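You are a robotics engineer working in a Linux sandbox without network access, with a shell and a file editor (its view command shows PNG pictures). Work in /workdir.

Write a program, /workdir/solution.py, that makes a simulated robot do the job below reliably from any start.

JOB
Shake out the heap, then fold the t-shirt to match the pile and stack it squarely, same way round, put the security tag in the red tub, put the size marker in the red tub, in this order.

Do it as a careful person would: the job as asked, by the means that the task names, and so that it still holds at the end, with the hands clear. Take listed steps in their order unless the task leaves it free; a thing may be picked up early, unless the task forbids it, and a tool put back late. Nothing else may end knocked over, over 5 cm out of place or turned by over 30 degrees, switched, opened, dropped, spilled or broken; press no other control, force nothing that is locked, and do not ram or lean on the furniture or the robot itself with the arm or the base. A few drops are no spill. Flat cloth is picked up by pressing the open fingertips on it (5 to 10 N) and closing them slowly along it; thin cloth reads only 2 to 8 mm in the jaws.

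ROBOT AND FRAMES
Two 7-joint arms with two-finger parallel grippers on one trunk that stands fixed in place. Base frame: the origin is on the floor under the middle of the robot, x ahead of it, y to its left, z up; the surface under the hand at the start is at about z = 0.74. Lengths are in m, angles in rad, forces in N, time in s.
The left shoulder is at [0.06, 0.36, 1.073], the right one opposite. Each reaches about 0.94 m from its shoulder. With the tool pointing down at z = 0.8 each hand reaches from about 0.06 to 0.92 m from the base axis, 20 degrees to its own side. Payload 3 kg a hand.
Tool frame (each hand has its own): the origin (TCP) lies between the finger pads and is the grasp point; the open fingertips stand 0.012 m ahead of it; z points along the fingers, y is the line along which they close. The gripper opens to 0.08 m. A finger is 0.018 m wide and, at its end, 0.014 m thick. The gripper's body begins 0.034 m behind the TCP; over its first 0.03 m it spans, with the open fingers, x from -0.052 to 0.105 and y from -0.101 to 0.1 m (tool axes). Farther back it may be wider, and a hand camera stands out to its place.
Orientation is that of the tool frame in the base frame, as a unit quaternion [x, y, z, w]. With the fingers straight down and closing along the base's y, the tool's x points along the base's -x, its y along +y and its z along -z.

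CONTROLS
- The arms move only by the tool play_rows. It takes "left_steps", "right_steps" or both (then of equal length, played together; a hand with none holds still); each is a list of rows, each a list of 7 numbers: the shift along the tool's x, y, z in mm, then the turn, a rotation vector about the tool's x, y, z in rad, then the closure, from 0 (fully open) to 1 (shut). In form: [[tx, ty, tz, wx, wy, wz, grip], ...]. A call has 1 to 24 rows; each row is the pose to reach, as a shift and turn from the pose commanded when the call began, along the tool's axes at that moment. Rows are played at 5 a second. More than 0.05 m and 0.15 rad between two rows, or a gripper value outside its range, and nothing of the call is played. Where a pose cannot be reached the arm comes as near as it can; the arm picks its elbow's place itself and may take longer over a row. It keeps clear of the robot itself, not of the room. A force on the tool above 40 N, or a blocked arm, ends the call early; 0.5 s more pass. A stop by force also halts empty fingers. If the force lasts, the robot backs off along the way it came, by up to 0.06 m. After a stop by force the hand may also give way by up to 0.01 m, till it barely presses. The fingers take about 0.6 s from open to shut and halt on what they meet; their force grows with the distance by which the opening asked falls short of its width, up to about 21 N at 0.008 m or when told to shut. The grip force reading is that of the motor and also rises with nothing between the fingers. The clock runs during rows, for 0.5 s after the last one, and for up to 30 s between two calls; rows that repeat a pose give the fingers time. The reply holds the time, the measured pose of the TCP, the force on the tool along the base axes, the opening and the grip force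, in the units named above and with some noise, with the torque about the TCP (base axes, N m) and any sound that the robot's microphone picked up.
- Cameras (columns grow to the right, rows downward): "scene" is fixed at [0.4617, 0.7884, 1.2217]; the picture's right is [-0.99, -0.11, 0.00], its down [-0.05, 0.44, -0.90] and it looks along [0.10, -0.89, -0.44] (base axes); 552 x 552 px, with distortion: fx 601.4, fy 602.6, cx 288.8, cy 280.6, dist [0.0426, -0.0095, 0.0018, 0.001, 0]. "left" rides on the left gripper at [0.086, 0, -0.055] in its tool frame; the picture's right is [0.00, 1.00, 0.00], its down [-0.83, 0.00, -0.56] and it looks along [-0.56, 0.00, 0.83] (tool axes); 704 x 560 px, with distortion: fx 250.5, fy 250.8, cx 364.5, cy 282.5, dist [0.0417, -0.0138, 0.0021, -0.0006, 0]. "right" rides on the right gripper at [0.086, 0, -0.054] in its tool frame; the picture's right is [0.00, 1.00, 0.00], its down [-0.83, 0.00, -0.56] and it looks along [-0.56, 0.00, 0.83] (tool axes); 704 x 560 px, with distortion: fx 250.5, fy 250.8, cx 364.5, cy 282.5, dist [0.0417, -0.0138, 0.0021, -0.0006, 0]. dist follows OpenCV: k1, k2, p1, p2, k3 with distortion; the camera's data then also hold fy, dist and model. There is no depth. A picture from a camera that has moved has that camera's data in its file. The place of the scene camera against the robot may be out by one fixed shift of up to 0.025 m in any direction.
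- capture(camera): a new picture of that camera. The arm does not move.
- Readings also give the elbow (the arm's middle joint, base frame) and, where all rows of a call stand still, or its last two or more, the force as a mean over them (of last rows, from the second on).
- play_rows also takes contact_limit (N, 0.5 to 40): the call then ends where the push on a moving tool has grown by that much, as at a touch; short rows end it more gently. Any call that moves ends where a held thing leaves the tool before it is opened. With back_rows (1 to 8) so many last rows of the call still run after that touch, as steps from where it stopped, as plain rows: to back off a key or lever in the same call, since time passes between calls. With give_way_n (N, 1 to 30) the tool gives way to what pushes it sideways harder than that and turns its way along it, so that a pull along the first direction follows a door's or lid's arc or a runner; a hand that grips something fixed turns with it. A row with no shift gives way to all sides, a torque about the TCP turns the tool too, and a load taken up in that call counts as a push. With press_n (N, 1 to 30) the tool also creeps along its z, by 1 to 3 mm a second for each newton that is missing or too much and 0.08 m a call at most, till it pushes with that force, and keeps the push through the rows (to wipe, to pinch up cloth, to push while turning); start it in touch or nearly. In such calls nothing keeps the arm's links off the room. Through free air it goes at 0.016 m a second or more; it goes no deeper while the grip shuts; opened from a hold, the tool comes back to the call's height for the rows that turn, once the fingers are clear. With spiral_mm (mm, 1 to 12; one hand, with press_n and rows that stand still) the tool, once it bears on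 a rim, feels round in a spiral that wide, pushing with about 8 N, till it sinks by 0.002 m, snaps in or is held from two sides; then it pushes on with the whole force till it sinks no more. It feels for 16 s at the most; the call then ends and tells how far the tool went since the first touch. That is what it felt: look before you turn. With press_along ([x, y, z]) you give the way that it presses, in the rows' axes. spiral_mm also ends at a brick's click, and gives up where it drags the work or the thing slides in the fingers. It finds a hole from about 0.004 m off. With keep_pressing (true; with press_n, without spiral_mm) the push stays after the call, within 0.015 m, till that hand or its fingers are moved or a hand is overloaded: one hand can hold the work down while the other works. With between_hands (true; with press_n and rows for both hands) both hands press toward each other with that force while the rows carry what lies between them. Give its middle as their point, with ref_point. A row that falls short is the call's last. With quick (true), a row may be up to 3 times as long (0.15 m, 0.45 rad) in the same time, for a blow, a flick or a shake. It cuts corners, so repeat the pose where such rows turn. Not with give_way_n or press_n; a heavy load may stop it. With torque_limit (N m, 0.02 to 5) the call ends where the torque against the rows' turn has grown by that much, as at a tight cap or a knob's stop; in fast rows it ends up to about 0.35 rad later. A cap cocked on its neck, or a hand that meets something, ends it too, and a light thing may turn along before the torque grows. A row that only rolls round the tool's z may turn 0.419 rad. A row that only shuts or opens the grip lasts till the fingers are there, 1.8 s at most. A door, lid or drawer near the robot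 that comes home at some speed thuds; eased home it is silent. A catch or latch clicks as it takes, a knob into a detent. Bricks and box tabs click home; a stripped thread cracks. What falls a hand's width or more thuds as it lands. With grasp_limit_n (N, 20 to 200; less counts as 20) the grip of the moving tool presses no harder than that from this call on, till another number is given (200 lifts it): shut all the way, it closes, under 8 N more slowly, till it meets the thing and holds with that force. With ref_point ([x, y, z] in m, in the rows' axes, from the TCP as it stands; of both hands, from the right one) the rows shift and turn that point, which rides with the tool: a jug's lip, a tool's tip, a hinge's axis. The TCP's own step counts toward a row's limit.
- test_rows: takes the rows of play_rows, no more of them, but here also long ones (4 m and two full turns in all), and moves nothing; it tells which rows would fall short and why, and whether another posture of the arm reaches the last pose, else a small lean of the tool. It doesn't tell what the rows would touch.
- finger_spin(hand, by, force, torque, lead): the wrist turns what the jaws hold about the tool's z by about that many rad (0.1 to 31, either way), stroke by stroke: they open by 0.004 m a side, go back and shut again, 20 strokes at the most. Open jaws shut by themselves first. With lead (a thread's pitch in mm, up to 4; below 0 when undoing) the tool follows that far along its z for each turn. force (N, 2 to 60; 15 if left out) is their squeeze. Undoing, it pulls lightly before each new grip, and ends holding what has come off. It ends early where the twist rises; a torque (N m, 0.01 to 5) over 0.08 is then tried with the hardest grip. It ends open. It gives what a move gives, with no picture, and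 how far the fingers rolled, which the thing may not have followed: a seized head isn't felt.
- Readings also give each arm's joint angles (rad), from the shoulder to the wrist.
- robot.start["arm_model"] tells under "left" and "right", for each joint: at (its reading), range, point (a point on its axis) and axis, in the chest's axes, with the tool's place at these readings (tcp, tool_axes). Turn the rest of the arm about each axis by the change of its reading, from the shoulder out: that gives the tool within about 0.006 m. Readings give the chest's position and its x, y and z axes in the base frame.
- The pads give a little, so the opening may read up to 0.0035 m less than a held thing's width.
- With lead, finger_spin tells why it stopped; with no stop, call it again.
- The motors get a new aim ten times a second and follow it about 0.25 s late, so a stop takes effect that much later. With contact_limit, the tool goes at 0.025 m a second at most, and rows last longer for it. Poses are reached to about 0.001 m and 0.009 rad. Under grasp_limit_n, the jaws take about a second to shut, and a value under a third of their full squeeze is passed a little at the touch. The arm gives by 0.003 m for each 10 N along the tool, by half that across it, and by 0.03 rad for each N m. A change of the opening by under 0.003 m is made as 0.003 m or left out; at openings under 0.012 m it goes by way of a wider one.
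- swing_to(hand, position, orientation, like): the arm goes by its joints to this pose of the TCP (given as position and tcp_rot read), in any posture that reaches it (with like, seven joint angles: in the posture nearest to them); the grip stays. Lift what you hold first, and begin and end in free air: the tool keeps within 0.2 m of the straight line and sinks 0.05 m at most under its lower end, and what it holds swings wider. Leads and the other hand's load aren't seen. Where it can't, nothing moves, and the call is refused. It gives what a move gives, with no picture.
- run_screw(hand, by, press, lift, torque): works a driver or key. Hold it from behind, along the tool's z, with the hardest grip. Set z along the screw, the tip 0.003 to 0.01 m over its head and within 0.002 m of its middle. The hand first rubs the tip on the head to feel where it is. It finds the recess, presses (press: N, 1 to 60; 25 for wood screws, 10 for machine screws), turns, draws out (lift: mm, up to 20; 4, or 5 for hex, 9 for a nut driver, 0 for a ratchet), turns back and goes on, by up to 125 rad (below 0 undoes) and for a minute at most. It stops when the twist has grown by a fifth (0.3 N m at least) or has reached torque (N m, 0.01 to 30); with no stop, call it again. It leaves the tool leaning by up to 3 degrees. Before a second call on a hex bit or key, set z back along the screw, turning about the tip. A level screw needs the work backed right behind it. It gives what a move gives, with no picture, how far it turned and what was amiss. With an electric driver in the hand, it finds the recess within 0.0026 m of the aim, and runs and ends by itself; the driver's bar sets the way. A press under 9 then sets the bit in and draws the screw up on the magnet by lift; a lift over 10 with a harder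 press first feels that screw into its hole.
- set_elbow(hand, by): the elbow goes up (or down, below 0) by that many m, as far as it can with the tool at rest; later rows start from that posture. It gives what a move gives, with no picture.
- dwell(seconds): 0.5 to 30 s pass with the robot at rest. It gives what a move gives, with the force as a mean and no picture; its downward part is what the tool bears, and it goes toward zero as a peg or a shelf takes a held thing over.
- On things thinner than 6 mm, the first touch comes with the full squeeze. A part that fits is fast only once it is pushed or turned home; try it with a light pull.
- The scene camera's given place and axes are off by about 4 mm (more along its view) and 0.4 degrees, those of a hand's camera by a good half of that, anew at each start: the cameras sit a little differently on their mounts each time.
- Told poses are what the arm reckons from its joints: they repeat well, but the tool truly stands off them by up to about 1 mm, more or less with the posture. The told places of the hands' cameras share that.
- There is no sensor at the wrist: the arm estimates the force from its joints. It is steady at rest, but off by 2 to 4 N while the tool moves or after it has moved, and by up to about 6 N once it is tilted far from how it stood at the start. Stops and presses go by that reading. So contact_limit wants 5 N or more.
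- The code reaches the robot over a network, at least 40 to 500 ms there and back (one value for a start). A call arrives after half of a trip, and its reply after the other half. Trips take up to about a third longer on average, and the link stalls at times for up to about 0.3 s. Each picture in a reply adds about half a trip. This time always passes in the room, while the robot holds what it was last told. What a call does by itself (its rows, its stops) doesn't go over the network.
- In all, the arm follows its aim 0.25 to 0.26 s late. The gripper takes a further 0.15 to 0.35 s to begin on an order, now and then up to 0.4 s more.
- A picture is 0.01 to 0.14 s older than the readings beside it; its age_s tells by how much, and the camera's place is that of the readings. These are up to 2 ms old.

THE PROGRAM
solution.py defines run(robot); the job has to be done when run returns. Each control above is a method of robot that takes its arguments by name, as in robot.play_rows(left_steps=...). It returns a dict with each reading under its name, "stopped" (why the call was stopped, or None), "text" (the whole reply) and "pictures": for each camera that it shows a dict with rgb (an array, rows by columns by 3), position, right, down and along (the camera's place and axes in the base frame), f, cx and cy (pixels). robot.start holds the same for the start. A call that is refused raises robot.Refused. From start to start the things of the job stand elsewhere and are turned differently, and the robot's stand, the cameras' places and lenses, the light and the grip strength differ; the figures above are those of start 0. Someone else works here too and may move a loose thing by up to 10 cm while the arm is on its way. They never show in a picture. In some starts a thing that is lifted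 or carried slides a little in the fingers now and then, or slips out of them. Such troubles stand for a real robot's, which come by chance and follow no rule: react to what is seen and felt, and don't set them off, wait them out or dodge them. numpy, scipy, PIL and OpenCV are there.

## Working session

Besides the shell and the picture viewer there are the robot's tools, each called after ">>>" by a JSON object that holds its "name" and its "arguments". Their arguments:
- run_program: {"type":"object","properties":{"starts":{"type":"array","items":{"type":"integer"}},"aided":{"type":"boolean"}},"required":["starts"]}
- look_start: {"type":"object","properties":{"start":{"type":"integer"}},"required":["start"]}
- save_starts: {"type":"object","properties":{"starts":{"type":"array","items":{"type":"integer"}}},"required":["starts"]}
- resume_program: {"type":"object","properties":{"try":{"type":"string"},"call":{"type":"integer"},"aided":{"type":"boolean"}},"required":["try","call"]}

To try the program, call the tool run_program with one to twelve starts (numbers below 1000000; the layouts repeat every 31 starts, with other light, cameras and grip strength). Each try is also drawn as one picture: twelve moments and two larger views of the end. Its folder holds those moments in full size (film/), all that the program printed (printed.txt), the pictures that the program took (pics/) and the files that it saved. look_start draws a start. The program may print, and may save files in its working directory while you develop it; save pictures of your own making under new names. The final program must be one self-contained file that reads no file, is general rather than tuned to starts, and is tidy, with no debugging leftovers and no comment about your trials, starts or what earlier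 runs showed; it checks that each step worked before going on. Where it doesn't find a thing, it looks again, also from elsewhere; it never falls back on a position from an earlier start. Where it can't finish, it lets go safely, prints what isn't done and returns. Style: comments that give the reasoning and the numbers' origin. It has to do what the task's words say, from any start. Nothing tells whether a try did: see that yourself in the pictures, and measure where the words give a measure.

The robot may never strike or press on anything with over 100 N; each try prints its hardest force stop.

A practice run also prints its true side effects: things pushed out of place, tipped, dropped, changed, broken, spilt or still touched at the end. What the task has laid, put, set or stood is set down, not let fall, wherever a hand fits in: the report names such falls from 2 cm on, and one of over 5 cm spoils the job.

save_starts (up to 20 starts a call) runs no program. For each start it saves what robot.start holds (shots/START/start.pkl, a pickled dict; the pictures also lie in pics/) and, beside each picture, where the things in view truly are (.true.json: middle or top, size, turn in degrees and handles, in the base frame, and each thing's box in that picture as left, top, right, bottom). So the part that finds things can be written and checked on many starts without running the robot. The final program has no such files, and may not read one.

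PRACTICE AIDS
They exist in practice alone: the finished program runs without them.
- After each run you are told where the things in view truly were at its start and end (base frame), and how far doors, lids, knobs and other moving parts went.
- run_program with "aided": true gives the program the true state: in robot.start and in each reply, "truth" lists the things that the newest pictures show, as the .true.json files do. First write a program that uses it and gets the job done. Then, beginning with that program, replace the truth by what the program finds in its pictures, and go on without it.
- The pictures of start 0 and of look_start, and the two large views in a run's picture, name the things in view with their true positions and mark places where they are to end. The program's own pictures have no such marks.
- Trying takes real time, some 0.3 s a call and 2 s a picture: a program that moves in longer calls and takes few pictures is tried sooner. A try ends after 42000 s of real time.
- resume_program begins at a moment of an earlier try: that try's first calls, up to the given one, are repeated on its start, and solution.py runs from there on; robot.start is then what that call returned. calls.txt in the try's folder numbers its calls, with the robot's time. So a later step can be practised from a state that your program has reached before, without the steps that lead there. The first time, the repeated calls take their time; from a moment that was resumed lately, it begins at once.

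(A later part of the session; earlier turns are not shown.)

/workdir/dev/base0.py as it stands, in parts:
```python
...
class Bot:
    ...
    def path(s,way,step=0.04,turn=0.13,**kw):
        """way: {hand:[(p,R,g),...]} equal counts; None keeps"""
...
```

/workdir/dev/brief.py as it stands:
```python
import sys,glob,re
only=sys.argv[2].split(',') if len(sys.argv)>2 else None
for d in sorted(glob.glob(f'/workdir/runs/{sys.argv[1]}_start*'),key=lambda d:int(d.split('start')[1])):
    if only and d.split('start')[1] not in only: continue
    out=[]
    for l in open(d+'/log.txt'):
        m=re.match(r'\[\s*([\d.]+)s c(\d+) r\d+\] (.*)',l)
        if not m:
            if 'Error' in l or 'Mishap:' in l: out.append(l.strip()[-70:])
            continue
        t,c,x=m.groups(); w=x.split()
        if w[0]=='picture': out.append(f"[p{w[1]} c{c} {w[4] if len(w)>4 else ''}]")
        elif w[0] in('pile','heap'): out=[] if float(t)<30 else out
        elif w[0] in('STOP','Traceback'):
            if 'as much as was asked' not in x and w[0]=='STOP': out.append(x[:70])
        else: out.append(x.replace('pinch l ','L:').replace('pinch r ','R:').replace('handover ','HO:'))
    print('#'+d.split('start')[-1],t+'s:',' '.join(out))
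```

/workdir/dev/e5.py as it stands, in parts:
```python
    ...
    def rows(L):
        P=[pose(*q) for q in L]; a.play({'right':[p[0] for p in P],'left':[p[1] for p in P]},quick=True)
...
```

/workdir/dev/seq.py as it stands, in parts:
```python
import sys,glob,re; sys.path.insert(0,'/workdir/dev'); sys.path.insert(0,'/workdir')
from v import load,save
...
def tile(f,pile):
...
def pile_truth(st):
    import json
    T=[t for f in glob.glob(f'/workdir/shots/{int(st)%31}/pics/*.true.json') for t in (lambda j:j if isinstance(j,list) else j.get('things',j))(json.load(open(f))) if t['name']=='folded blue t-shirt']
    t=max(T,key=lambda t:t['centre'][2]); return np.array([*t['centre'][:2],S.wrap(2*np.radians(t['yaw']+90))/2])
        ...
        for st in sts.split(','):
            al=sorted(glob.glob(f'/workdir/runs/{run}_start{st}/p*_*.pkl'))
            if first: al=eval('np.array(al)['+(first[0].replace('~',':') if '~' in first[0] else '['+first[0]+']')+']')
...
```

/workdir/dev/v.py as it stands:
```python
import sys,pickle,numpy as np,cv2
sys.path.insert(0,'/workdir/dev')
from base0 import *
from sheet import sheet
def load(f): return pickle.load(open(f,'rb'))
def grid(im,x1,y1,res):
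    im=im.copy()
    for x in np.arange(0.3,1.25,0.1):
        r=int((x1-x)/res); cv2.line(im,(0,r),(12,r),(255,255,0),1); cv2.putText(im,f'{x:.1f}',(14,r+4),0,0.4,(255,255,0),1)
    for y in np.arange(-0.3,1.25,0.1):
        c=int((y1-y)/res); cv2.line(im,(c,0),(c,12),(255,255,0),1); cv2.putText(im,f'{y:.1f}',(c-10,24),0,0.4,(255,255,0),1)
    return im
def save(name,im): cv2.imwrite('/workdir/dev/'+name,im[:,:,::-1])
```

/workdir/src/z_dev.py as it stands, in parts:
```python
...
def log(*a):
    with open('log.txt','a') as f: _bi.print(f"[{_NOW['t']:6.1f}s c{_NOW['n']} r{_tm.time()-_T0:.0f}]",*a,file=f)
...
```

>>> {"name": "run_program", "arguments": {"starts": [32,34,42,45,57,35,55,38,47,54,58,44], "aided": true}}

```text
start 32: the program ran to its end; ended at 448 s after 195 calls; force stops 0; side effects: none; picture: runs/039_start32/film.png
truly, at the start (base frame, m): blue t-shirt middle [0.668, 0.393, 0.77], its own corners (two of the hem, then the upper outer ends) [[0.598, 0.385, 0.742], [0.653, 0.391, 0.741], [0.705, 0.291, 0.741], [0.609, 0.468, 0.741]], the middle of its top edge [0.755, 0.366, 0.744], 20% lying open; security tag middle [0.482, -0.1, 0.749], turned -159.0 degrees; red tub top [0.653, -0.163, 0.743], turned -90.0 degrees; size marker middle [0.545, -0.14, 0.75], turned 71.0 degrees; folded blue t-shirt middle [0.571, 0.076, 0.771], turned -96.0 degrees; folded blue t-shirt middle [0.581, 0.074, 0.75], turned -98.0 degrees; rim block pack middle [0.545, -0.499, 0.802], turned -85.0 degrees; lint sheet pack middle [0.615, -0.499, 0.807], turned -86.0 degrees; red tub middle [0.653, -0.163, 0.762], turned -90.0 degrees; lint sheet pack middle [0.545, -0.582, 0.807], turned -85.0 degrees; rim block pack middle [0.615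, -0.582, 0.802], turned -94.0 degrees; display hook middle [0.735, -0.44, 0.807], turned -90.0 degrees
truly, at the end (base frame, m): blue t-shirt middle [0.535, 0.071, 0.802], its own corners (two of the hem, then the upper outer ends) [[0.557, 0.125, 0.783], [0.556, 0.053, 0.796], [0.535, 0.125, 0.827], [0.535, 0.037, 0.796]], the middle of its top edge [0.617, 0.077, 0.825], 21% lying open; security tag middle [0.482, -0.1, 0.749], turned -159.0 degrees; red tub top [0.653, -0.163, 0.743], turned -90.0 degrees; size marker middle [0.545, -0.14, 0.75], turned 71.0 degrees; rim block pack middle [0.545, -0.499, 0.802], turned -85.0 degrees; lint sheet pack middle [0.615, -0.499, 0.807], turned -86.0 degrees; red tub middle [0.653, -0.163, 0.762], turned -90.0 degrees; lint sheet pack middle [0.545, -0.582, 0.807], turned -85.0 degrees; rim block pack middle [0.615, -0.582, 0.802], turned -94.0 degrees; display hook middle [0.735, -0.44, 0.807], turned -90.0 degrees

start 34: the program ran to its end; ended at 252 s after 104 calls; force stops 0; side effects: tee is still touched; picture: runs/039_start34/film.png
truly, at the start (base frame, m): blue t-shirt middle [0.669, 0.493, 0.77], its own corners (two of the hem, then the upper outer ends) [[0.598, 0.485, 0.742], [0.653, 0.491, 0.741], [0.705, 0.391, 0.741], [0.609, 0.568, 0.741]], the middle of its top edge [0.756, 0.466, 0.744], 20% lying open; security tag middle [0.533, -0.047, 0.749], turned 75.0 degrees; red tub top [0.65, -0.057, 0.743], turned -85.0 degrees; size marker middle [0.549, -0.12, 0.75], turned -116.0 degrees; rim block pack middle [0.545, -0.399, 0.802], turned -85.0 degrees; lint sheet pack middle [0.615, -0.399, 0.807], turned -86.0 degrees; lint sheet pack middle [0.545, -0.482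, 0.807], turned -86.0 degrees; rim block pack middle [0.615, -0.482, 0.802], turned -94.0 degrees; display hook middle [0.735, -0.34, 0.807], turned -90.0 degrees; folded blue t-shirt middle [0.576, 0.174, 0.771], turned -79.0 degrees; display hook middle [0.735, -0.4, 0.807], turned -90.0 degrees; folded blue t-shirt middle [0.587, 0.186, 0.75], turned -82.0 degrees; red tub middle [0.65, -0.057, 0.762], turned -85.0 degrees; display hook middle [0.735, -0.46, 0.807], turned -90.0 degrees
truly, at the end (base frame, m): blue t-shirt middle [0.696, 0.363, 0.763], its own corners (two of the hem, then the upper outer ends) [[0.72, 0.447, 0.742], [0.805, 0.583, 0.742], [0.593, 0.477, 0.746], [0.73, 0.245, 0.745]], the middle of its top edge [0.665, 0.264, 0.776], 38% lying open; security tag middle [0.533, -0.047, 0.749], turned 75.0 degrees; red tub top [0.65, -0.057, 0.743], turned -85.0 degrees; size marker middle [0.549, -0.12, 0.75], turned -116.0 degrees; folded blue t-shirt middle [0.587, 0.186, 0.75], turned -82.0 degrees; folded blue t-shirt middle [0.576, 0.174, 0.771], turned -79.0 degrees; rim block pack middle [0.545, -0.399, 0.802], turned -85.0 degrees; lint sheet pack middle [0.615, -0.399, 0.807], turned -86.0 degrees; lint sheet pack middle [0.545, -0.482, 0.807], turned -86.0 degrees; rim block pack middle [0.615, -0.482, 0.802], turned -94.0 degrees; clothes basket middle [0.882, 0.107, 0.765], turned -87.0 degrees; display hook middle [0.735, -0.34, 0.807], turned -90.0 degrees; display hook middle [0.735, -0.4, 0.807], turned -90.0 degrees; red tub middle [0.65, -0.057, 0.762], turned -85.0 degrees; display hook middle [0.735, -0.46, 0.807], turned -90.0 degrees
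EXC     ~~~~~~~~~~~~~^^
  File "solution.py", line 724, in open_out
    T_cap()  #dev
    ~~~~~^^
  File "solution.py", line 1196, in T_cap
    if _NOW['t']>CAP: raise RuntimeError('cap')
                      ^^^^^^^^^^^^^^^^^^^^^^^^^
RuntimeError: cap

start 42: the program ran to its end; ended at 250 s after 103 calls; force stops 0; side effects: tee is still touched; picture: runs/039_start42/film.png
truly, at the start (base frame, m): blue t-shirt middle [0.668, 0.393, 0.77], its own corners (two of the hem, then the upper outer ends) [[0.598, 0.385, 0.742], [0.653, 0.391, 0.741], [0.705, 0.291, 0.741], [0.609, 0.468, 0.741]], the middle of its top edge [0.755, 0.366, 0.744], 20% lying open; security tag middle [0.519, -0.183, 0.749], turned 98.0 degrees; red tub top [0.652, -0.127, 0.743], turned -102.0 degrees; size marker middle [0.54, -0.104, 0.75], turned 45.0 degrees; folded blue t-shirt middle [0.579, 0.122, 0.771], turned -82.0 degrees; red tub middle [0.652, -0.127, 0.762], turned -102.0 degrees; lint sheet pack middle [0.615, -0.499, 0.807], turned -86.0 degrees; folded blue t-shirt middle [0.59, 0.132, 0.75], turned -85.0 degrees; rim block pack middle [0.545, -0.499, 0.802], turned -85.0 degrees; display hook middle [0.735, -0.44, 0.807], turned -90.0 degrees; display hook middle [0.735, -0.5, 0.807], turned -90.0 degrees; lint sheet pack middle [0.545, -0.582, 0.807], turned -85.0 degrees; rim block pack middle [0.615, -0.582, 0.802], turned -94.0 degrees; display hook middle [0.735, -0.56, 0.807], turned -90.0 degrees; clothes basket middle [0.885, -0.009, 0.765], turned -95.0 degrees
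truly, at the end (base frame, m): blue t-shirt middle [0.675, 0.385, 0.752], its own corners (two of the hem, then the upper outer ends) [[0.835, 0.595, 0.742], [0.64, 0.455, 0.742], [0.697, 0.261, 0.77], [0.535, 0.543, 0.741]], the middle of its top edge [0.55, 0.293, 0.752], 51% lying open; security tag middle [0.519, -0.183, 0.749], turned 98.0 degrees; red tub top [0.652, -0.127, 0.743], turned -102.0 degrees; size marker middle [0.54, -0.104, 0.75], turned 45.0 degrees; folded blue t-shirt middle [0.59, 0.132, 0.75], turned -85.0 degrees; folded blue t-shirt middle [0.579, 0.122, 0.771], turned -82.0 degrees; rim block pack middle [0.545, -0.499, 0.802], turned -85.0 degrees; lint sheet pack middle [0.615, -0.499, 0.807], turned -86.0 degrees; red tub middle [0.652, -0.127, 0.762], turned -102.0 degrees; lint sheet pack middle [0.545, -0.582, 0.807], turned -85.0 degrees; rim block pack middle [0.615, -0.582, 0.802], turned -94.0 degrees; display hook middle [0.735, -0.44, 0.807], turned -90.0 degrees
EXC     ~~~~~~~~~~~~~^^
  File "solution.py", line 724, in open_out
    T_cap()  #dev
    ~~~~~^^
  File "solution.py", line 1196, in T_cap
    if _NOW['t']>CAP: raise RuntimeError('cap')
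                      ^^^^^^^^^^^^^^^^^^^^^^^^^
RuntimeError: cap

start 45: the program ran to its end; ended at 293 s after 126 calls; force stops 0; side effects: tee is still touched; picture: runs/039_start45/film.png
truly, at the start (base frame, m): blue t-shirt middle [0.669, 0.293, 0.77], its own corners (two of the hem, then the upper outer ends) [[0.598, 0.285, 0.742], [0.653, 0.291, 0.741], [0.705, 0.191, 0.741], [0.609, 0.368, 0.741]], the middle of its top edge [0.755, 0.266, 0.744], 20% lying open; security tag middle [0.482, -0.199, 0.749], turned 93.0 degrees; red tub top [0.655, -0.247, 0.743], turned -81.0 degrees; size marker middle [0.552, -0.274, 0.75], turned 7.0 degrees; folded blue t-shirt middle [0.582, -0.05, 0.771], turned -85.0 degrees; folded blue t-shirt middle [0.594, -0.042, 0.75], turned -87.0 degrees; red tub middle [0.655, -0.247, 0.762], turned -81.0 degrees; rim block pack middle [0.545, -0.599, 0.802], turned -85.0 degrees; lint sheet pack middle [0.615, -0.599, 0.807], turned -86.0 degrees; display hook middle [0.735, -0.54, 0.807], turned -90.0 degrees; display hook middle [0.735, -0.6, 0.807], turned -90.0 degrees; lint sheet pack middle [0.545, -0.682, 0.807], turned -85.0 degrees; rim block pack middle [0.615, -0.682, 0.802], turned -94.0 degrees
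truly, at the end (base frame, m): blue t-shirt middle [0.689, 0.38, 0.754], its own corners (two of the hem, then the upper outer ends) [[0.795, 0.568, 0.743], [0.623, 0.594, 0.751], [0.698, 0.423, 0.761], [0.594, 0.319, 0.742]], the middle of its top edge [0.674, 0.185, 0.751], 40% lying open; security tag middle [0.482, -0.199, 0.749], turned 93.0 degrees; red tub top [0.655, -0.247, 0.743], turned -81.0 degrees; size marker middle [0.552, -0.274, 0.75], turned 7.0 degrees; red tub middle [0.655, -0.247, 0.762], turned -81.0 degrees; folded blue t-shirt middle [0.594, -0.042, 0.75], turned -87.0 degrees; folded blue t-shirt middle [0.582, -0.05, 0.771], turned -85.0 degrees; rim block pack middle [0.545, -0.599, 0.802], turned -85.0 degrees; lint sheet pack middle [0.615, -0.599, 0.807], turned -86.0 degrees
EXC     ~~~~~~~~~~~~~^^
  File "solution.py", line 724, in open_out
    T_cap()  #dev
    ~~~~~^^
  File "solution.py", line 1196, in T_cap
    if _NOW['t']>CAP: raise RuntimeError('cap')
                      ^^^^^^^^^^^^^^^^^^^^^^^^^
RuntimeError: cap

start 57: the program ran to its end; ended at 281 s after 128 calls; force stops 0; side effects: none; picture: runs/039_start57/film.png
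truly, at the start (base frame, m): blue t-shirt middle [0.668, 0.393, 0.77], its own corners (two of the hem, then the upper outer ends) [[0.598, 0.385, 0.742], [0.653, 0.391, 0.741], [0.705, 0.291, 0.741], [0.609, 0.468, 0.741]], the middle of its top edge [0.755, 0.366, 0.744], 20% lying open; security tag middle [0.52, -0.115, 0.749], turned 163.0 degrees; red tub top [0.647, -0.145, 0.743], turned -93.0 degrees; size marker middle [0.513, -0.182, 0.75], turned -146.0 degrees; lint sheet pack middle [0.615, -0.499, 0.807], turned -86.0 degrees; display hook middle [0.735, -0.44, 0.807], turned -90.0 degrees; rim block pack middle [0.545, -0.499, 0.802], turned -85.0 degrees; display hook middle [0.735, -0.5, 0.807], turned -90.0 degrees; lint sheet pack middle [0.545, -0.582, 0.807], turned -85.0 degrees; rim block pack middle [0.615, -0.582, 0.802], turned -94.0 degrees; folded blue t-shirt middle [0.58, 0.041, 0.771], turned -89.0 degrees; display hook middle [0.735, -0.56, 0.807], turned -90.0 degrees; folded blue t-shirt middle [0.59, 0.045, 0.75], turned -91.0 degrees; red tub middle [0.647, -0.145, 0.762], turned -93.0 degrees
truly, at the end (base frame, m): blue t-shirt middle [0.552, 0.033, 0.798], its own corners (two of the hem, then the upper outer ends) [[0.646, 0.045, 0.794], [0.651, 0.017, 0.792], [0.566, 0.08, 0.807], [0.571, -0.007, 0.796]], the middle of its top edge [0.663, 0.043, 0.794], 25% lying open; security tag middle [0.52, -0.115, 0.749], turned 163.0 degrees; red tub top [0.647, -0.145, 0.743], turned -93.0 degrees; size marker middle [0.513, -0.182, 0.75], turned -146.0 degrees; rim block pack middle [0.545, -0.499, 0.802], turned -85.0 degrees; lint sheet pack middle [0.615, -0.499, 0.807], turned -86.0 degrees; red tub middle [0.647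, -0.145, 0.762], turned -93.0 degrees; lint sheet pack middle [0.545, -0.582, 0.807], turned -85.0 degrees; rim block pack middle [0.615, -0.582, 0.802], turned -94.0 degrees; display hook middle [0.735, -0.44, 0.807], turned -90.0 degrees; folded blue t-shirt middle [0.58, 0.041, 0.771], turned -89.0 degrees

start 35: the program ran to its end; ended at 347 s after 145 calls; force stops 0; side effects: tee is still touched; picture: runs/039_start35/film.png
truly, at the start (base frame, m): blue t-shirt middle [0.668, 0.493, 0.77], its own corners (two of the hem, then the upper outer ends) [[0.598, 0.485, 0.742], [0.653, 0.491, 0.741], [0.705, 0.391, 0.741], [0.609, 0.568, 0.741]], the middle of its top edge [0.755, 0.466, 0.744], 20% lying open; security tag middle [0.517, -0.007, 0.751], turned -64.0 degrees; red tub top [0.577, -0.137, 0.743], turned -158.0 degrees; size marker middle [0.467, 0.004, 0.75], turned -133.0 degrees; folded blue t-shirt middle [0.567, 0.143, 0.771], turned -88.0 degrees; display hook middle [0.735, -0.34, 0.807], turned -90.0 degrees; folded blue t-shirt middle [0.577, 0.148, 0.75], turned -90.0 degrees; display hook middle [0.735, -0.4, 0.807], turned -90.0 degrees; lint sheet pack middle [0.615, -0.399, 0.807], turned -86.0 degrees; red tub middle [0.577, -0.137, 0.762], turned -158.0 degrees; rim block pack middle [0.545, -0.399, 0.802], turned -85.0 degrees; display hook middle [0.735, -0.46, 0.807], turned -90.0 degrees; rim block pack middle [0.615, -0.482, 0.802], turned -94.0 degrees; lint sheet pack middle [0.545, -0.482, 0.807], turned -85.0 degrees
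truly, at the end (base frame, m): blue t-shirt middle [0.63, 0.485, 0.743], its own corners (two of the hem, then the upper outer ends) [[0.784, 0.28, 0.758], [0.891, 0.556, 0.751], [0.6, 0.722, 0.75], [0.453, 0.287, 0.751]], the middle of its top edge [0.446, 0.544, 0.742], 98% lying open; security tag middle [0.517, -0.007, 0.751], turned -64.0 degrees; red tub top [0.577, -0.137, 0.743], turned -158.0 degrees; size marker middle [0.467, 0.004, 0.75], turned -133.0 degrees; rim block pack middle [0.545, -0.399, 0.802], turned -85.0 degrees; lint sheet pack middle [0.615, -0.399, 0.807], turned -86.0 degrees; lint sheet pack middle [0.545, -0.482, 0.807], turned -85.0 degrees; red tub middle [0.577, -0.137, 0.762], turned -158.0 degrees; rim block pack middle [0.615, -0.482, 0.802], turned -94.0 degrees; display hook middle [0.735, -0.34, 0.807], turned -90.0 degrees; display hook middle [0.735, -0.4, 0.807], turned -90.0 degrees; display hook middle [0.735, -0.46, 0.807], turned -90.0 degrees
EXC     ~~~~~~~~~~~~~^^
  File "solution.py", line 724, in open_out
    T_cap()  #dev
    ~~~~~^^
  File "solution.py", line 1196, in T_cap
    if _NOW['t']>CAP: raise RuntimeError('cap')
                      ^^^^^^^^^^^^^^^^^^^^^^^^^
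RuntimeError: cap

start 55: the program ran to its end; ended at 482 s after 195 calls; force stops 0; side effects: none; picture: runs/039_start55/film.png
truly, at the start (base frame, m): blue t-shirt middle [0.651, 0.468, 0.77], its own corners (two of the hem, then the upper outer ends) [[0.722, 0.476, 0.742], [0.666, 0.469, 0.741], [0.615, 0.569, 0.741], [0.711, 0.392, 0.741]], the middle of its top edge [0.564, 0.494, 0.744], 20% lying open; security tag middle [0.507, -0.062, 0.751], turned -78.0 degrees; red tub top [0.636, -0.082, 0.743], turned -176.0 degrees; size marker middle [0.46, -0.043, 0.75], turned -134.0 degrees; folded blue t-shirt middle [0.562, 0.152, 0.771], turned -92.0 degrees; lint sheet pack middle [0.615, -0.399, 0.807], turned -86.0 degrees; rim block pack middle [0.545, -0.399, 0.802], turned -85.0 degrees; folded blue t-shirt middle [0.572, 0.153, 0.75], turned -95.0 degrees; display hook middle [0.735, -0.34, 0.807], turned -90.0 degrees; lint sheet pack middle [0.545, -0.482, 0.807], turned -85.0 degrees; rim block pack middle [0.615, -0.482, 0.802], turned -94.0 degrees; display hook middle [0.735, -0.4, 0.807], turned -90.0 degrees; display hook middle [0.735, -0.46, 0.807], turned -90.0 degrees; red tub middle [0.636, -0.082, 0.762], turned -176.0 degrees
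truly, at the end (base frame, m): blue t-shirt middle [0.516, 0.161, 0.803], its own corners (two of the hem, then the upper outer ends) [[0.628, 0.203, 0.803], [0.461, 0.237, 0.789], [0.53, 0.136, 0.792], [0.533, 0.153, 0.786]], the middle of its top edge [0.61, 0.147, 0.804], 24% lying open; security tag middle [0.507, -0.062, 0.751], turned -78.0 degrees; red tub top [0.636, -0.082, 0.743], turned -176.0 degrees; size marker middle [0.46, -0.043, 0.75], turned -134.0 degrees; rim block pack middle [0.545, -0.399, 0.802], turned -85.0 degrees; lint sheet pack middle [0.615, -0.399, 0.807], turned -86.0 degrees; lint sheet pack middle [0.545, -0.482, 0.807], turned -85.0 degrees; rim block pack middle [0.615, -0.482, 0.802], turned -94.0 degrees; red tub middle [0.636, -0.082, 0.762], turned -176.0 degrees; display hook middle [0.735, -0.34, 0.807], turned -90.0 degrees; display hook middle [0.735, -0.4, 0.807], turned -90.0 degrees; folded blue t-shirt middle [0.562, 0.152, 0.771], turned -92.0 degrees; display hook middle [0.735, -0.46, 0.807], turned -90.0 degrees
EXC .py", line 134, in call
    reply = getattr(self.robot, control)(**arguments)
  File "solution.py", line 1209, in call
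    if _NOW['t']>HARD: raise RuntimeError('hard cap')
                       ^^^^^^^^^^^^^^^^^^^^^^^^^^^^^^
RuntimeError: hard cap

start 38: the program ran to its end; ended at 432 s after 191 calls; force stops 0; side effects: none; picture: runs/039_start38/film.png
truly, at the start (base frame, m): blue t-shirt middle [0.651, 0.318, 0.77], its own corners (two of the hem, then the upper outer ends) [[0.722, 0.326, 0.742], [0.666, 0.319, 0.741], [0.615, 0.419, 0.741], [0.711, 0.242, 0.741]], the middle of its top edge [0.564, 0.344, 0.744], 20% lying open; security tag middle [0.465, -0.202, 0.749], turned -98.0 degrees; red tub top [0.581, -0.146, 0.743], turned -92.0 degrees; size marker middle [0.5, -0.256, 0.75], turned -177.0 degrees; folded blue t-shirt middle [0.571, 0.037, 0.771], turned -82.0 degrees; folded blue t-shirt middle [0.583, 0.047, 0.75], turned -85.0 degrees; red tub middle [0.581, -0.146, 0.762], turned -92.0 degrees; rim block pack middle [0.545, -0.549, 0.802], turned -85.0 degrees; lint sheet pack middle [0.615, -0.549, 0.807], turned -86.0 degrees
truly, at the end (base frame, m): blue t-shirt middle [0.537, 0.016, 0.804], its own corners (two of the hem, then the upper outer ends) [[0.521, -0.058, 0.783], [0.587, 0.012, 0.803], [0.538, 0.044, 0.825], [0.522, 0.009, 0.809]], the middle of its top edge [0.606, 0.054, 0.808], 23% lying open; security tag middle [0.465, -0.202, 0.749], turned -98.0 degrees; red tub top [0.581, -0.146, 0.743], turned -92.0 degrees; size marker middle [0.5, -0.256, 0.75], turned -177.0 degrees; red tub middle [0.581, -0.146, 0.762], turned -92.0 degrees; rim block pack middle [0.545, -0.549, 0.802], turned -85.0 degrees; lint sheet pack middle [0.615, -0.549, 0.807], turned -86.0 degrees; folded blue t-shirt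 middle [0.571, 0.037, 0.771], turned -82.0 degrees; lint sheet pack middle [0.545, -0.632, 0.807], turned -85.0 degrees

start 47: the program ran to its end; ended at 286 s after 127 calls; force stops 0; side effects: tee is still touched; picture: runs/039_start47/film.png
truly, at the start (base frame, m): blue t-shirt middle [0.651, 0.468, 0.77], its own corners (two of the hem, then the upper outer ends) [[0.722, 0.476, 0.742], [0.666, 0.469, 0.741], [0.615, 0.569, 0.741], [0.711, 0.392, 0.741]], the middle of its top edge [0.564, 0.494, 0.744], 20% lying open; security tag middle [0.464, -0.008, 0.749], turned 67.0 degrees; red tub top [0.634, -0.034, 0.743], turned -94.0 degrees; size marker middle [0.484, -0.105, 0.75], turned 106.0 degrees; lint sheet pack middle [0.615, -0.399, 0.807], turned -86.0 degrees; rim block pack middle [0.545, -0.399, 0.802], turned -85.0 degrees; red tub middle [0.634, -0.034, 0.762], turned -94.0 degrees; display hook middle [0.735, -0.34, 0.807], turned -90.0 degrees; folded blue t-shirt middle [0.571, 0.157, 0.771], turned -93.0 degrees; folded blue t-shirt middle [0.581, 0.157, 0.75], turned -96.0 degrees; display hook middle [0.735, -0.4, 0.807], turned -90.0 degrees; lint sheet pack middle [0.545, -0.482, 0.807], turned -85.0 degrees; rim block pack middle [0.615, -0.482, 0.802], turned -94.0 degrees; display hook middle [0.735, -0.46, 0.807], turned -90.0 degrees
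truly, at the end (base frame, m): blue t-shirt middle [0.681, 0.396, 0.755], its own corners (two of the hem, then the upper outer ends) [[0.61, 0.485, 0.749], [0.844, 0.587, 0.744], [0.55, 0.54, 0.747], [0.729, 0.247, 0.748]], the middle of its top edge [0.59, 0.291, 0.742], 45% lying open; security tag middle [0.464, -0.008, 0.749], turned 67.0 degrees; red tub top [0.634, -0.034, 0.743], turned -94.0 degrees; size marker middle [0.484, -0.105, 0.75], turned 106.0 degrees; folded blue t-shirt middle [0.581, 0.157, 0.75], turned -96.0 degrees; folded blue t-shirt middle [0.571, 0.157, 0.771], turned -93.0 degrees; rim block pack middle [0.545, -0.399, 0.802], turned -85.0 degrees; lint sheet pack middle [0.615, -0.399, 0.807], turned -86.0 degrees; lint sheet pack middle [0.545, -0.482, 0.807], turned -85.0 degrees; rim block pack middle [0.615, -0.482, 0.802], turned -94.0 degrees; red tub middle [0.634, -0.034, 0.762], turned -94.0 degrees; display hook middle [0.735, -0.34, 0.807], turned -90.0 degrees; clothes basket middle [0.877, 0.058, 0.765], turned -82.0 degrees; display hook middle [0.735, -0.4, 0.807], turned -90.0 degrees; display hook middle [0.735, -0.46, 0.807], turned -90.0 degrees
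EXC     ~~~~~~~~~~~~~^^
  File "solution.py", line 724, in open_out
    T_cap()  #dev
    ~~~~~^^
  File "solution.py", line 1196, in T_cap
    if _NOW['t']>CAP: raise RuntimeError('cap')
                      ^^^^^^^^^^^^^^^^^^^^^^^^^
RuntimeError: cap

start 54: the program ran to its end; ended at 377 s after 159 calls; force stops 0; side effects: tee is still touched; picture: runs/039_start54/film.png
truly, at the start (base frame, m): blue t-shirt middle [0.719, 0.293, 0.77], its own corners (two of the hem, then the upper outer ends) [[0.648, 0.285, 0.742], [0.703, 0.291, 0.741], [0.755, 0.191, 0.741], [0.659, 0.368, 0.741]], the middle of its top edge [0.805, 0.266, 0.744], 20% lying open; security tag middle [0.529, -0.294, 0.749], turned -143.0 degrees; red tub top [0.641, -0.194, 0.743], turned -96.0 degrees; size marker middle [0.531, -0.234, 0.75], turned 10.0 degrees; folded blue t-shirt middle [0.617, 0.004, 0.771], turned -94.0 degrees; folded blue t-shirt middle [0.627, 0.003, 0.75], turned -97.0 degrees; rim block pack middle [0.595, -0.599, 0.802], turned -85.0 degrees; lint sheet pack middle [0.665, -0.599, 0.807], turned -86.0 degrees; lint sheet pack middle [0.595, -0.682, 0.807], turned -85.0 degrees; red tub middle [0.641, -0.194, 0.762], turned -96.0 degrees; rim block pack middle [0.665, -0.682, 0.802], turned -94.0 degrees; display hook middle [0.785, -0.54, 0.807], turned -90.0 degrees
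truly, at the end (base frame, m): blue t-shirt middle [0.567, 0.553, 0.757], its own corners (two of the hem, then the upper outer ends) [[0.632, 0.37, 0.742], [0.518, 0.357, 0.766], [0.576, 0.664, 0.757], [0.602, 0.611, 0.742]], the middle of its top edge [0.635, 0.664, 0.744], 33% lying open; security tag middle [0.529, -0.294, 0.749], turned -143.0 degrees; red tub top [0.641, -0.194, 0.743], turned -96.0 degrees; size marker middle [0.531, -0.234, 0.75], turned 10.0 degrees; red tub middle [0.641, -0.194, 0.762], turned -96.0 degrees; folded blue t-shirt middle [0.617, 0.004, 0.771], turned -94.0 degrees; rim block pack middle [0.595, -0.599, 0.802], turned -85.0 degrees
EXC     ~~~~~~~~~~~~~^^
  File "solution.py", line 724, in open_out
    T_cap()  #dev
    ~~~~~^^
  File "solution.py", line 1196, in T_cap
    if _NOW['t']>CAP: raise RuntimeError('cap')
                      ^^^^^^^^^^^^^^^^^^^^^^^^^
RuntimeError: cap

start 58: the program ran to its end; ended at 441 s after 213 calls; force stops 0; side effects: none; picture: runs/039_start58/film.png
truly, at the start (base frame, m): blue t-shirt middle [0.651, 0.468, 0.77], its own corners (two of the hem, then the upper outer ends) [[0.722, 0.476, 0.742], [0.666, 0.469, 0.741], [0.615, 0.569, 0.741], [0.711, 0.392, 0.741]], the middle of its top edge [0.564, 0.494, 0.744], 20% lying open; security tag middle [0.518, -0.095, 0.749], turned -92.0 degrees; red tub top [0.647, 0.01, 0.743], turned -88.0 degrees; size marker middle [0.548, -0.036, 0.75], turned -142.0 degrees; folded blue t-shirt middle [0.575, 0.213, 0.771], turned -82.0 degrees; folded blue t-shirt middle [0.586, 0.224, 0.75], turned -84.0 degrees; lint sheet pack middle [0.615, -0.399, 0.807], turned -86.0 degrees; rim block pack middle [0.545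, -0.399, 0.802], turned -85.0 degrees; display hook middle [0.735, -0.34, 0.807], turned -90.0 degrees; display hook middle [0.735, -0.4, 0.807], turned -90.0 degrees; lint sheet pack middle [0.545, -0.482, 0.807], turned -85.0 degrees; rim block pack middle [0.615, -0.482, 0.802], turned -94.0 degrees; red tub middle [0.647, 0.01, 0.762], turned -88.0 degrees; display hook middle [0.735, -0.46, 0.807], turned -90.0 degrees; clothes basket middle [0.858, 0.074, 0.765], turned -89.0 degrees
truly, at the end (base frame, m): blue t-shirt middle [0.532, 0.221, 0.799], its own corners (two of the hem, then the upper outer ends) [[0.572, 0.266, 0.802], [0.515, 0.325, 0.76], [0.55, 0.252, 0.822], [0.557, 0.218, 0.783]], the middle of its top edge [0.655, 0.233, 0.787], 27% lying open; security tag middle [0.518, -0.095, 0.749], turned -92.0 degrees; red tub top [0.647, 0.01, 0.743], turned -88.0 degrees; size marker middle [0.548, -0.036, 0.75], turned -142.0 degrees; rim block pack middle [0.545, -0.399, 0.802], turned -85.0 degrees; red tub middle [0.647, 0.01, 0.762], turned -88.0 degrees; lint sheet pack middle [0.615, -0.399, 0.807], turned -86.0 degrees; lint sheet pack middle [0.545, -0.482, 0.807], turned -85.0 degrees; rim block pack middle [0.615, -0.482, 0.802], turned -94.0 degrees; clothes basket middle [0.858, 0.074, 0.765], turned -89.0 degrees; display hook middle [0.735, -0.34, 0.807], turned -90.0 degrees; folded blue t-shirt middle [0.575, 0.213, 0.771], turned -82.0 degrees; display hook middle [0.735, -0.4, 0.807], turned -90.0 degrees; folded blue t-shirt middle [0.586, 0.224, 0.75], turned -84.0 degrees; display hook middle [0.735, -0.46, 0.807], turned -90.0 degrees

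start 44: the program ran to its end; ended at 303 s after 128 calls; force stops 0; side effects: none; picture: runs/039_start44/film.png
truly, at the start (base frame, m): blue t-shirt middle [0.669, 0.293, 0.77], its own corners (two of the hem, then the upper outer ends) [[0.598, 0.285, 0.742], [0.653, 0.291, 0.741], [0.705, 0.191, 0.741], [0.609, 0.368, 0.741]], the middle of its top edge [0.755, 0.266, 0.744], 20% lying open; security tag middle [0.596, -0.206, 0.749], turned -172.0 degrees; red tub top [0.626, -0.321, 0.743], turned 93.0 degrees; size marker middle [0.482, -0.253, 0.75], turned -22.0 degrees; red tub middle [0.626, -0.321, 0.762], turned 93.0 degrees; folded blue t-shirt middle [0.583, -0.065, 0.771], turned -84.0 degrees; rim block pack middle [0.545, -0.599, 0.802], turned -85.0 degrees; folded blue t-shirt middle [0.594, -0.057, 0.75], turned -87.0 degrees; lint sheet pack middle [0.615, -0.599, 0.807], turned -86.0 degrees; lint sheet pack middle [0.545, -0.682, 0.807], turned -85.0 degrees; display hook middle [0.735, -0.54, 0.807], turned -90.0 degrees; rim block pack middle [0.615, -0.682, 0.802], turned -94.0 degrees
truly, at the end (base frame, m): blue t-shirt middle [0.542, -0.057, 0.803], its own corners (two of the hem, then the upper outer ends) [[0.613, -0.014, 0.791], [0.519, 0.026, 0.763], [0.539, -0.052, 0.822], [0.565, -0.069, 0.797]], the middle of its top edge [0.65, -0.044, 0.792], 24% lying open; security tag middle [0.596, -0.206, 0.749], turned -172.0 degrees; red tub top [0.626, -0.321, 0.743], turned 93.0 degrees; size marker middle [0.482, -0.253, 0.75], turned -22.0 degrees; red tub middle [0.626, -0.321, 0.762], turned 93.0 degrees; folded blue t-shirt middle [0.583, -0.065, 0.771], turned -84.0 degrees; folded blue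 t-shirt middle [0.594, -0.057, 0.75], turned -87.0 degrees; rim block pack middle [0.545, -0.599, 0.802], turned -85.0 degrees; lint sheet pack middle [0.615, -0.599, 0.807], turned -86.0 degrees
```

```bash
cd /workdir; python3 dev/brief.py 039 | sed -e "s/{[^}]*}//g" -e 's/\[p\([0-9]*\) c[0-9]* [0-9.]*\]/p\1/g' -e 's/taut [0-9.]* [0-9.]*//g' -e 's/wide area [0-9.]* depths/W/g' -e 's/shoulder -\?1 [0-9.]* \[[^]]*\]//g' -e 's/ neck \[[^]]*\]//g' -e 's/stroke \[[^]]*\] \[[^]]*\]/st/g' -e 's/\(fit [0-9.]*\) \[[^]]*\] [-0-9.]* area [0-9.]*/\1/g' -e 's/\(hem [-0-9.]*\) \[[^]]*\] \[[^]]*\]/\1/g' -e 's/, /,/g' -e 's/  */ /g'
```

```text
#32 447.3s: p4 L:s3:0 g3.4 HO:g4.9 p5 L:h1:3 g3.8 stop p6 W 0.24 0.28 hem 0.062 L:s2:1 g3.0 p7 W 0.24 0.23 hem -0.0 p8 hem 0.0 R:h0:1 g3.8 L:h1:2 g4.2 p9 fit 0.035 st 0.12 p10 fit 0.034 p11 seams 0.086 0.072 h0-left L:s2:1 g3.4 HO:g4.2 p12 L:h0:1 g3.8 p13 W 0.16 0.16 hem 0.133 L:s3:0 g3.4 stop p14 W 0.27 0.26 hem 0.0 p15 hem -0.0 R:h1:1 g2.7 L:h0:2 g7.6 p16 fit 0.061 st 0.12 p17 fit 0.052 p18 seams 0.014 0.058 h0-right L:s2:1 g2.7 p19 corner [0.057 0.126] L:h1:2 g3.4 p20 profile 1 0.154 [80,89,92,94,97,98] L:s3:0 g3.4 p21 corner [ 0.059 -0.153] L:h0:1 g3.4 p22 profile -1 0.152 [41,56,76,89,97,100] strip 0.002 w [157,172,176,181] hem 0.005 0.001 L:h1:2/h0:6 g4.2 p23 p24 packet 0.01 skew -0.5 size 0.208 0.178 off [0.099 0.095] edge 0.419 st 0.5 p25 packet 0.042 skew -0.02 size 0.178 0.176 off [-0.003 -0.001] edge 0.418 p26 p27 packet gaps 0.0019 0.0046 p28 hang p29 laid p30 p31 stack 0.024 0.222 0.195 0.88 seam 0.113 p32 end 
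#34 252.2s: p5 L:s3:0/h0:6 g3.8 HO:g4.6 p6 L:h1:7 g2.5 p7 W 0.22 0.09 hem 0.053 p8 L:n:4 g2.1 HO:g3.0 p9 L:h0:4/h1:6 g3.0 p10 W 0.14 0.11 hem 0.068 p11 L:s3:8 g3.0 HO:g6.7 p12 L:h1:1 g2.7 p13 W 0.13 0.06 hem 0.037 p14 L:s2:8 g2.7 if _NOW['t']>CAP: raise RuntimeError('cap') RuntimeError: cap
#35 346.6s: p5 L:s3:1 g2.6 HO:g4.5 p6 L:h1:3 g2.6 p7 W 0.22 0.2 hem 0.064 p8 L:n:5 g2.2 HO:g3.5 p9 L:h1:0/h0:2 g3.2 stop p10 W 0.2 0.18 hem 0.058 L:h0:1 g2.9 p11 W 0.15 0.12 hem 0.053 p12 L:s3:0 g2.9 HO:g4.2 p13 L:h1:1/s2:7 g3.8 p14 W 0.19 0.2 hem 0.048 L:s2:0 g2.6 p15 W 0.24 0.23 hem 0.001 p16 hem 0.001 R:h0:0 g2.9 L:h1:1 g2.9 p17 fit 0.054 st 0.16 p18 fit 0.047 p19 seams 0.074 0.054 h0-left L:s2:1 g2.9 if _NOW['t']>CAP: raise RuntimeError('cap') RuntimeError: cap
#38 431.9s: p5 L:s3:1/n:7 g2.9 HO:g5.8 p6 L:s2:0/h1:6 g4.1 p7 W 0.23 0.17 hem -0.0 p8 hem -0.0 st 0.0 p9 hem 0.0 R:h0:1 g2.9 L:h1:2 g3.1 p10 fit 0.064 st 0.1 p11 fit 0.055 p12 seams 0.088 0.064 h0-left L:s2:1 g2.4 HO:g4.3 p13 L:h0:1 g3.1 p14 W 0.22 0.23 hem 0.079 L:s3:0 g2.6 p15 W 0.25 0.23 hem 0.0 p16 hem -0.0 R:h1:0 g2.2 L:h0:1 g3.6 p17 fit 0.064 st 0.17 p18 fit 0.054 p19 seams 0.012 0.05 h0-right L:s2:2 g2.6 p20 corner [0.057 0.155] L:h1:0 g2.6 p21 profile 1 0.142 [83,88,95,100,101,97] L:s3:3 g3.8 p22 corner [ 0.038 -0.157] L:h0:1 g3.8 p23 profile -1 0.11 [49,62,78,84,85,85] strip 0.007 w [158,185,186,183] hem 0.007 -0.002 L:h1:3/h0:5 g3.8 p24 p25 packet 0.015 skew -0.38 size 0.211 0.198 off [0.081 0.088] edge 0.419 st 0.38 p26 packet 0.048 skew -0.02 size 0.184 0.199 off [-0.001 -0.001] edge 0.419 p27 p28 packet gaps 0.0041 0.0055 p29 hang p30 laid p31 p32 stack 0.023 0.229 0.208 0.85 seam 0.094 p33 end 
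#42 249.9s: p4 L:s3:1 g2.8 HO:g4.2 p5 L:h1:1 g3.9 p6 W 0.2 0.22 hem 0.073 L:s2:0 g3.1 p7 W 0.22 0.19 hem -0.0 p8 hem -0.0 R:h0:1 g3.1 L:h1:1 g4.8 p9 fit 0.046 st 0.11 p10 fit 0.044 p11 seams 0.073 0.051 h0-left L:s2:2 g3.6 HO:g6.4 p12 L:h0:1/s3:1 g3.6 p13 W 0.2 0.04 hem 0.065 p14 L:n:4 g2.5 if _NOW['t']>CAP: raise RuntimeError('cap') RuntimeError: cap
#44 302.4s: p5 L:s2:1/n:6 g4.0 HO:g6.1 p6 L:s3:1/h0:5 g2.5 p7 W 0.26 0.23 hem 0.0 p8 hem 0.0 R:h1:0 g3.6 L:h0:1 g2.9 p9 fit 0.055 st 0.17 p10 fit 0.043 p11 seams 0.011 0.072 h0-right L:s2:1 g3.6 p12 corner [0.052 0.138] L:h1:1 g3.0 p13 profile 1 0.138 [84,86,91,95,99,103] L:s3:3 g4.0 p14 corner [ 0.05 -0.156] L:h0:1 g2.7 p15 profile -1 0.119 [111,89,88,88,88,87] strip 0.003 w [195,174,178,181] hem -0.003 -0.012 L:h0:5/h1:6 g4.4 p16 p17 packet 0.006 skew -0.24 size 0.213 0.185 off [0.084 0.047] edge 0.418 st 0.24 p18 packet 0.027 skew -0.04 size 0.188 0.185 off [-0.002 0.006] edge 0.421 p19 p20 packet gaps 0.0067 0.0036 p21 hang p22 laid p23 p24 stack 0.02 0.232 0.211 0.82 seam 0.068 p25 end 
#45 292.5s: p5 L:s2:1/n:6 g2.8 HO:g5.5 p6 L:h0:1 g3.5 p7 W 0.23 0.11 hem 0.06 p8 L:n:4 g2.2 HO:g4.6 p9 L:h1:2/h0:5 g3.1 stop p10 W 0.16 0.16 hem 0.11 L:h1:1 g3.1 p11 W 0.12 0.13 hem 0.056 p12 L:n:1/s3:7 g2.1 HO:g4.9 p13 L:h1:0 g4.2 p14 W 0.13 0.11 hem 0.065 L:h0:1 g2.9 stop p15 W 0.1 0.2 hem 0.156 p16 L:s3:1 g2.7 if _NOW['t']>CAP: raise RuntimeError('cap') RuntimeError: cap
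#47 285.7s: p5 L:s3:0 g2.5 HO:g6.8 p6 L:s2:1 g3.1 p7 W 0.26 0.25 hem -0.0 p8 hem 0.0 R:h0:1 g3.1 L:h1:2 g2.8 p9 fit 0.05 st 0.12 p10 fit 0.051 st 0 p11 fit 0.051 p12 seams 0.083 0.061 h0-left L:s2:1 g4.0 HO:g4.7 p13 L:h0:1 g3.4 p14 W 0.11 0.05 hem 0.017 p15 L:s3:2 g3.1 HO:g6.2 p16 L:h1:1 g5.0 p17 W 0.17 0.07 hem 0.055 p18 L:n:5 g2.2 if _NOW['t']>CAP: raise RuntimeError('cap') RuntimeError: cap
#54 376.7s: p5 st 0.0 p6 L:s2:1/n:6 g2.6 HO:g4.4 p7 L:h0:2 g4.0 p8 W 0.18 0.22 hem 0.056 L:s3:0 g4.0 p9 W 0.24 0.22 hem -0.0 p10 hem -0.0 R:h1:2 g3.6 L:h0:2 g8.4 p11 fit 0.066 st 0.11 p12 fit 0.053 p13 seams 0.011 0.047 h0-right L:s2:2 g3.0 p14 corner [0.088 0.154] L:h1:2 g3.6 p15 profile 1 0.142 [75,89,100,111,117,116] L:s3:1 g2.8 p16 corner [ 0.073 -0.14 ] L:h0:2 g2.4 p17 profile -1 0.172 [118,83,65,66,69,69] strip 0.01 w [192,161,173,181] hem 0.013 -0.044 L:h1:2/h0:7 g3.6 p18 p19 packet 0.032 skew -0.28 size 0.197 0.202 off [0.026 0.044] edge 0.47 st 0.28 p20 packet 0.067 skew -0.04 size 0.174 0.199 off [0.001 0.005] edge 0.47 p21 p22 packet gaps 0.0026 0.0048 p23 hang p24 laid p25 p26 stack 0.073 0.246 0.234 0.74 seam 0.064 p27 end MISHAP the shirt does not lie neatly on the pile L:n:1/s2:4/s3:5 g7.4 p28 p29 L:n:3/s2:7 g2.6 if _NOW['t']>CAP: raise RuntimeError('cap') RuntimeError: cap
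#55 482.0s: p5 L:s3:1 g3.6 HO:g5.0 p6 L:h1:1 g4.0 p7 W 0.21 0.25 hem 0.056 L:s2:0 g2.5 p8 W 0.26 0.25 hem -0.0 p9 hem -0.0 R:h0:1 g3.2 L:h1:1 g3.2 p10 fit 0.068 st 0.13 p11 fit 0.056 p12 seams 0.068 0.048 h0-left L:s2:2 g4.0 HO:g5.4 p13 L:h0:1/s3:3 g3.6 p14 W 0.11 0.12 hem 0.004 L:s3:2 g4.3 stop p15 W 0.26 0.25 hem -0.0 p16 hem 0.0 R:h1:0 g2.9 L:h0:2 g2.5 p17 fit 0.062 st 0.13 p18 fit 0.053 st 0 p19 fit 0.051 p20 seams 0.006 0.045 h0-right L:s2:4 g3.6 p21 corner [0.042 0.143] L:h1:0 g3.2 p22 profile 1 0.112 [75,89,94,94,94,93] L:s3:3 g4.0 p23 corner [ 0.043 -0.154] L:h0:1 g2.9 p24 profile -1 0.093 [99,83,91,96,103,106] strip 0.011 w [176,185,187,190] hem 0.009 -0.036 L:h1:2/h0:5 g4.3 p25 p26 packet 0.02 skew -0.34 size 0.206 0.202 off [0.082 0.089] edge 0.415 st 0.34 p27 packet 0.045 skew -0.06 size 0.188 0.201 off [0.003 0.007] edge 0.415 p28 p29 packet gaps 0.004 0.0076 p30 hang p31 laid if _NOW['t']>HARD: raise RuntimeError('hard cap') RuntimeError: hard cap
#57 280.3s: p5 L:s2:0 g2.6 HO:g6.1 p6 L:s3:1/h0:2 g4.1 p7 W 0.25 0.24 hem 0.0 p8 hem 0.0 R:h1:0 g6.1 L:h0:2 g8.1 p9 fit 0.051 st 0.14 p10 fit 0.041 p11 seams 0.014 0.057 h0-right L:s2:1 g3.2 p12 corner [0.059 0.153] L:h1:0 g2.9 p13 profile 1 0.148 [79,83,95,96,94,89] L:s3:3 g3.8 p14 corner [ 0.06 -0.16] L:h0:1 g3.8 p15 profile -1 0.106 [68,76,87,93,96,97] strip 0.003 w [143,181,184,179] hem -0.008 -0.012 L:h1:0/h0:2 g5.5 p16 p17 packet 0.007 skew -0.38 size 0.214 0.181 off [0.088 0.07 ] edge 0.42 st 0.38 p18 packet 0.015 skew -0.02 size 0.192 0.181 off [-0.001 0.003] edge 0.421 p19 p20 packet gaps 0.007 0.0055 p21 hang p22 laid p23 p24 stack 0.019 0.224 0.199 0.92 seam 0.076 p25 end 
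#58 440.6s: p5 L:s3:0 g2.6 HO:g4.1 p6 L:h1:2 g3.3 p7 W 0.21 0.26 hem 0.052 L:s2:0 g2.6 p8 W 0.25 0.23 hem 0.001 p9 hem 0.002 R:h0:1 g3.7 L:h1:2 g5.2 p10 fit 0.043 st 0.12 p11 fit 0.033 st 0 p12 fit 0.037 p13 seams 0.077 0.061 h0-left L:s2:2 g4.1 HO:g8.5 p14 L:s3:1/h0:3 g4.1 stop p15 W 0.25 0.25 hem 0.006 p16 hem 0.005 st 0.0 p17 hem -0.0 R:h1:2 g3.7 L:h0:2 g3.7 p18 fit 0.049 st 0.16 p19 fit 0.035 st 0 p20 fit 0.041 p21 seams 0.012 0.061 h0-right L:s2:1 g4.4 p22 corner [0.021 0.13 ] L:h1:1 g4.4 p23 profile 1 0.153 [83,89,93,97,98,98] L:s3:3 g4.4 p24 corner [ 0.05 -0.142] L:h0:1 g3.7 p25 profile -1 0.111 [88,82,87,93,97,97] strip 0.004 w [177,179,185,184] hem -0.005 -0.026 L:h1:3/h0:5 g3.3 p26 p27 packet 0.012 skew -0.42 size 0.219 0.198 off [0.081 0.122] edge 0.424 st 0.42 p28 packet 0.026 skew -0.06 size 0.195 0.199 off [0.002 0.004] edge 0.424 p29 p30 packet gaps 0.0056 0.0041 p31 hang p32 laid MISHAP the left hand fell short p33 p34 p35 p36 MISHAP the pile was not found p37 p38 p39 p40 MISHAP the pile was not found
```

```bash
cd /workdir
cat > dev/q1.py <<'E'
import sys,glob,re; sys.path.insert(0,'/workdir/dev'); sys.path.insert(0,'/workdir')
from seq import *
# q1.py run starts spec,spec : spec = [r]word+-offset  (picture taken just before the last log line starting with word)
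run=sys.argv[1]; rows=[]; N=int(sys.argv[4]) if len(sys.argv)>4 else 330
for st in sys.argv[2].split(','):
    d=f'/workdir/runs/{run}_start{st}'; P=pile_truth(st); ims=[]
    for k in sys.argv[3].split(','):
        raw,word,off=re.match(r'(@?)([a-zA-Z_]+)([-+]\d+)?',k).groups(); n=hit=0
        for l in open(d+'/log.txt'):
            w=l.split('] ',1)[-1]
            if w.startswith('picture'): n=int(w.split()[1])
            elif w.startswith(word.replace('_',' ')): hit=n
        f=glob.glob(f'{d}/p{hit+int(off or 0):02d}_*.pkl') if hit else []
        im=np.zeros((330,330,3),np.uint8) if not f else load(f[0])['rgb'][60:520,130:590] if raw else tile(f[0],P)
        ims.append(cv2.resize(im,(N,N),interpolation=cv2.INTER_AREA))
    rows.append(np.vstack(ims))
save('o.png',np.hstack(rows))
E
python3 dev/q1.py 039 32,38,44,54,55,57,58 strip,strip+2,strip+3,@strip+5,hang,stack-1 270
```

```text
(no output)
```

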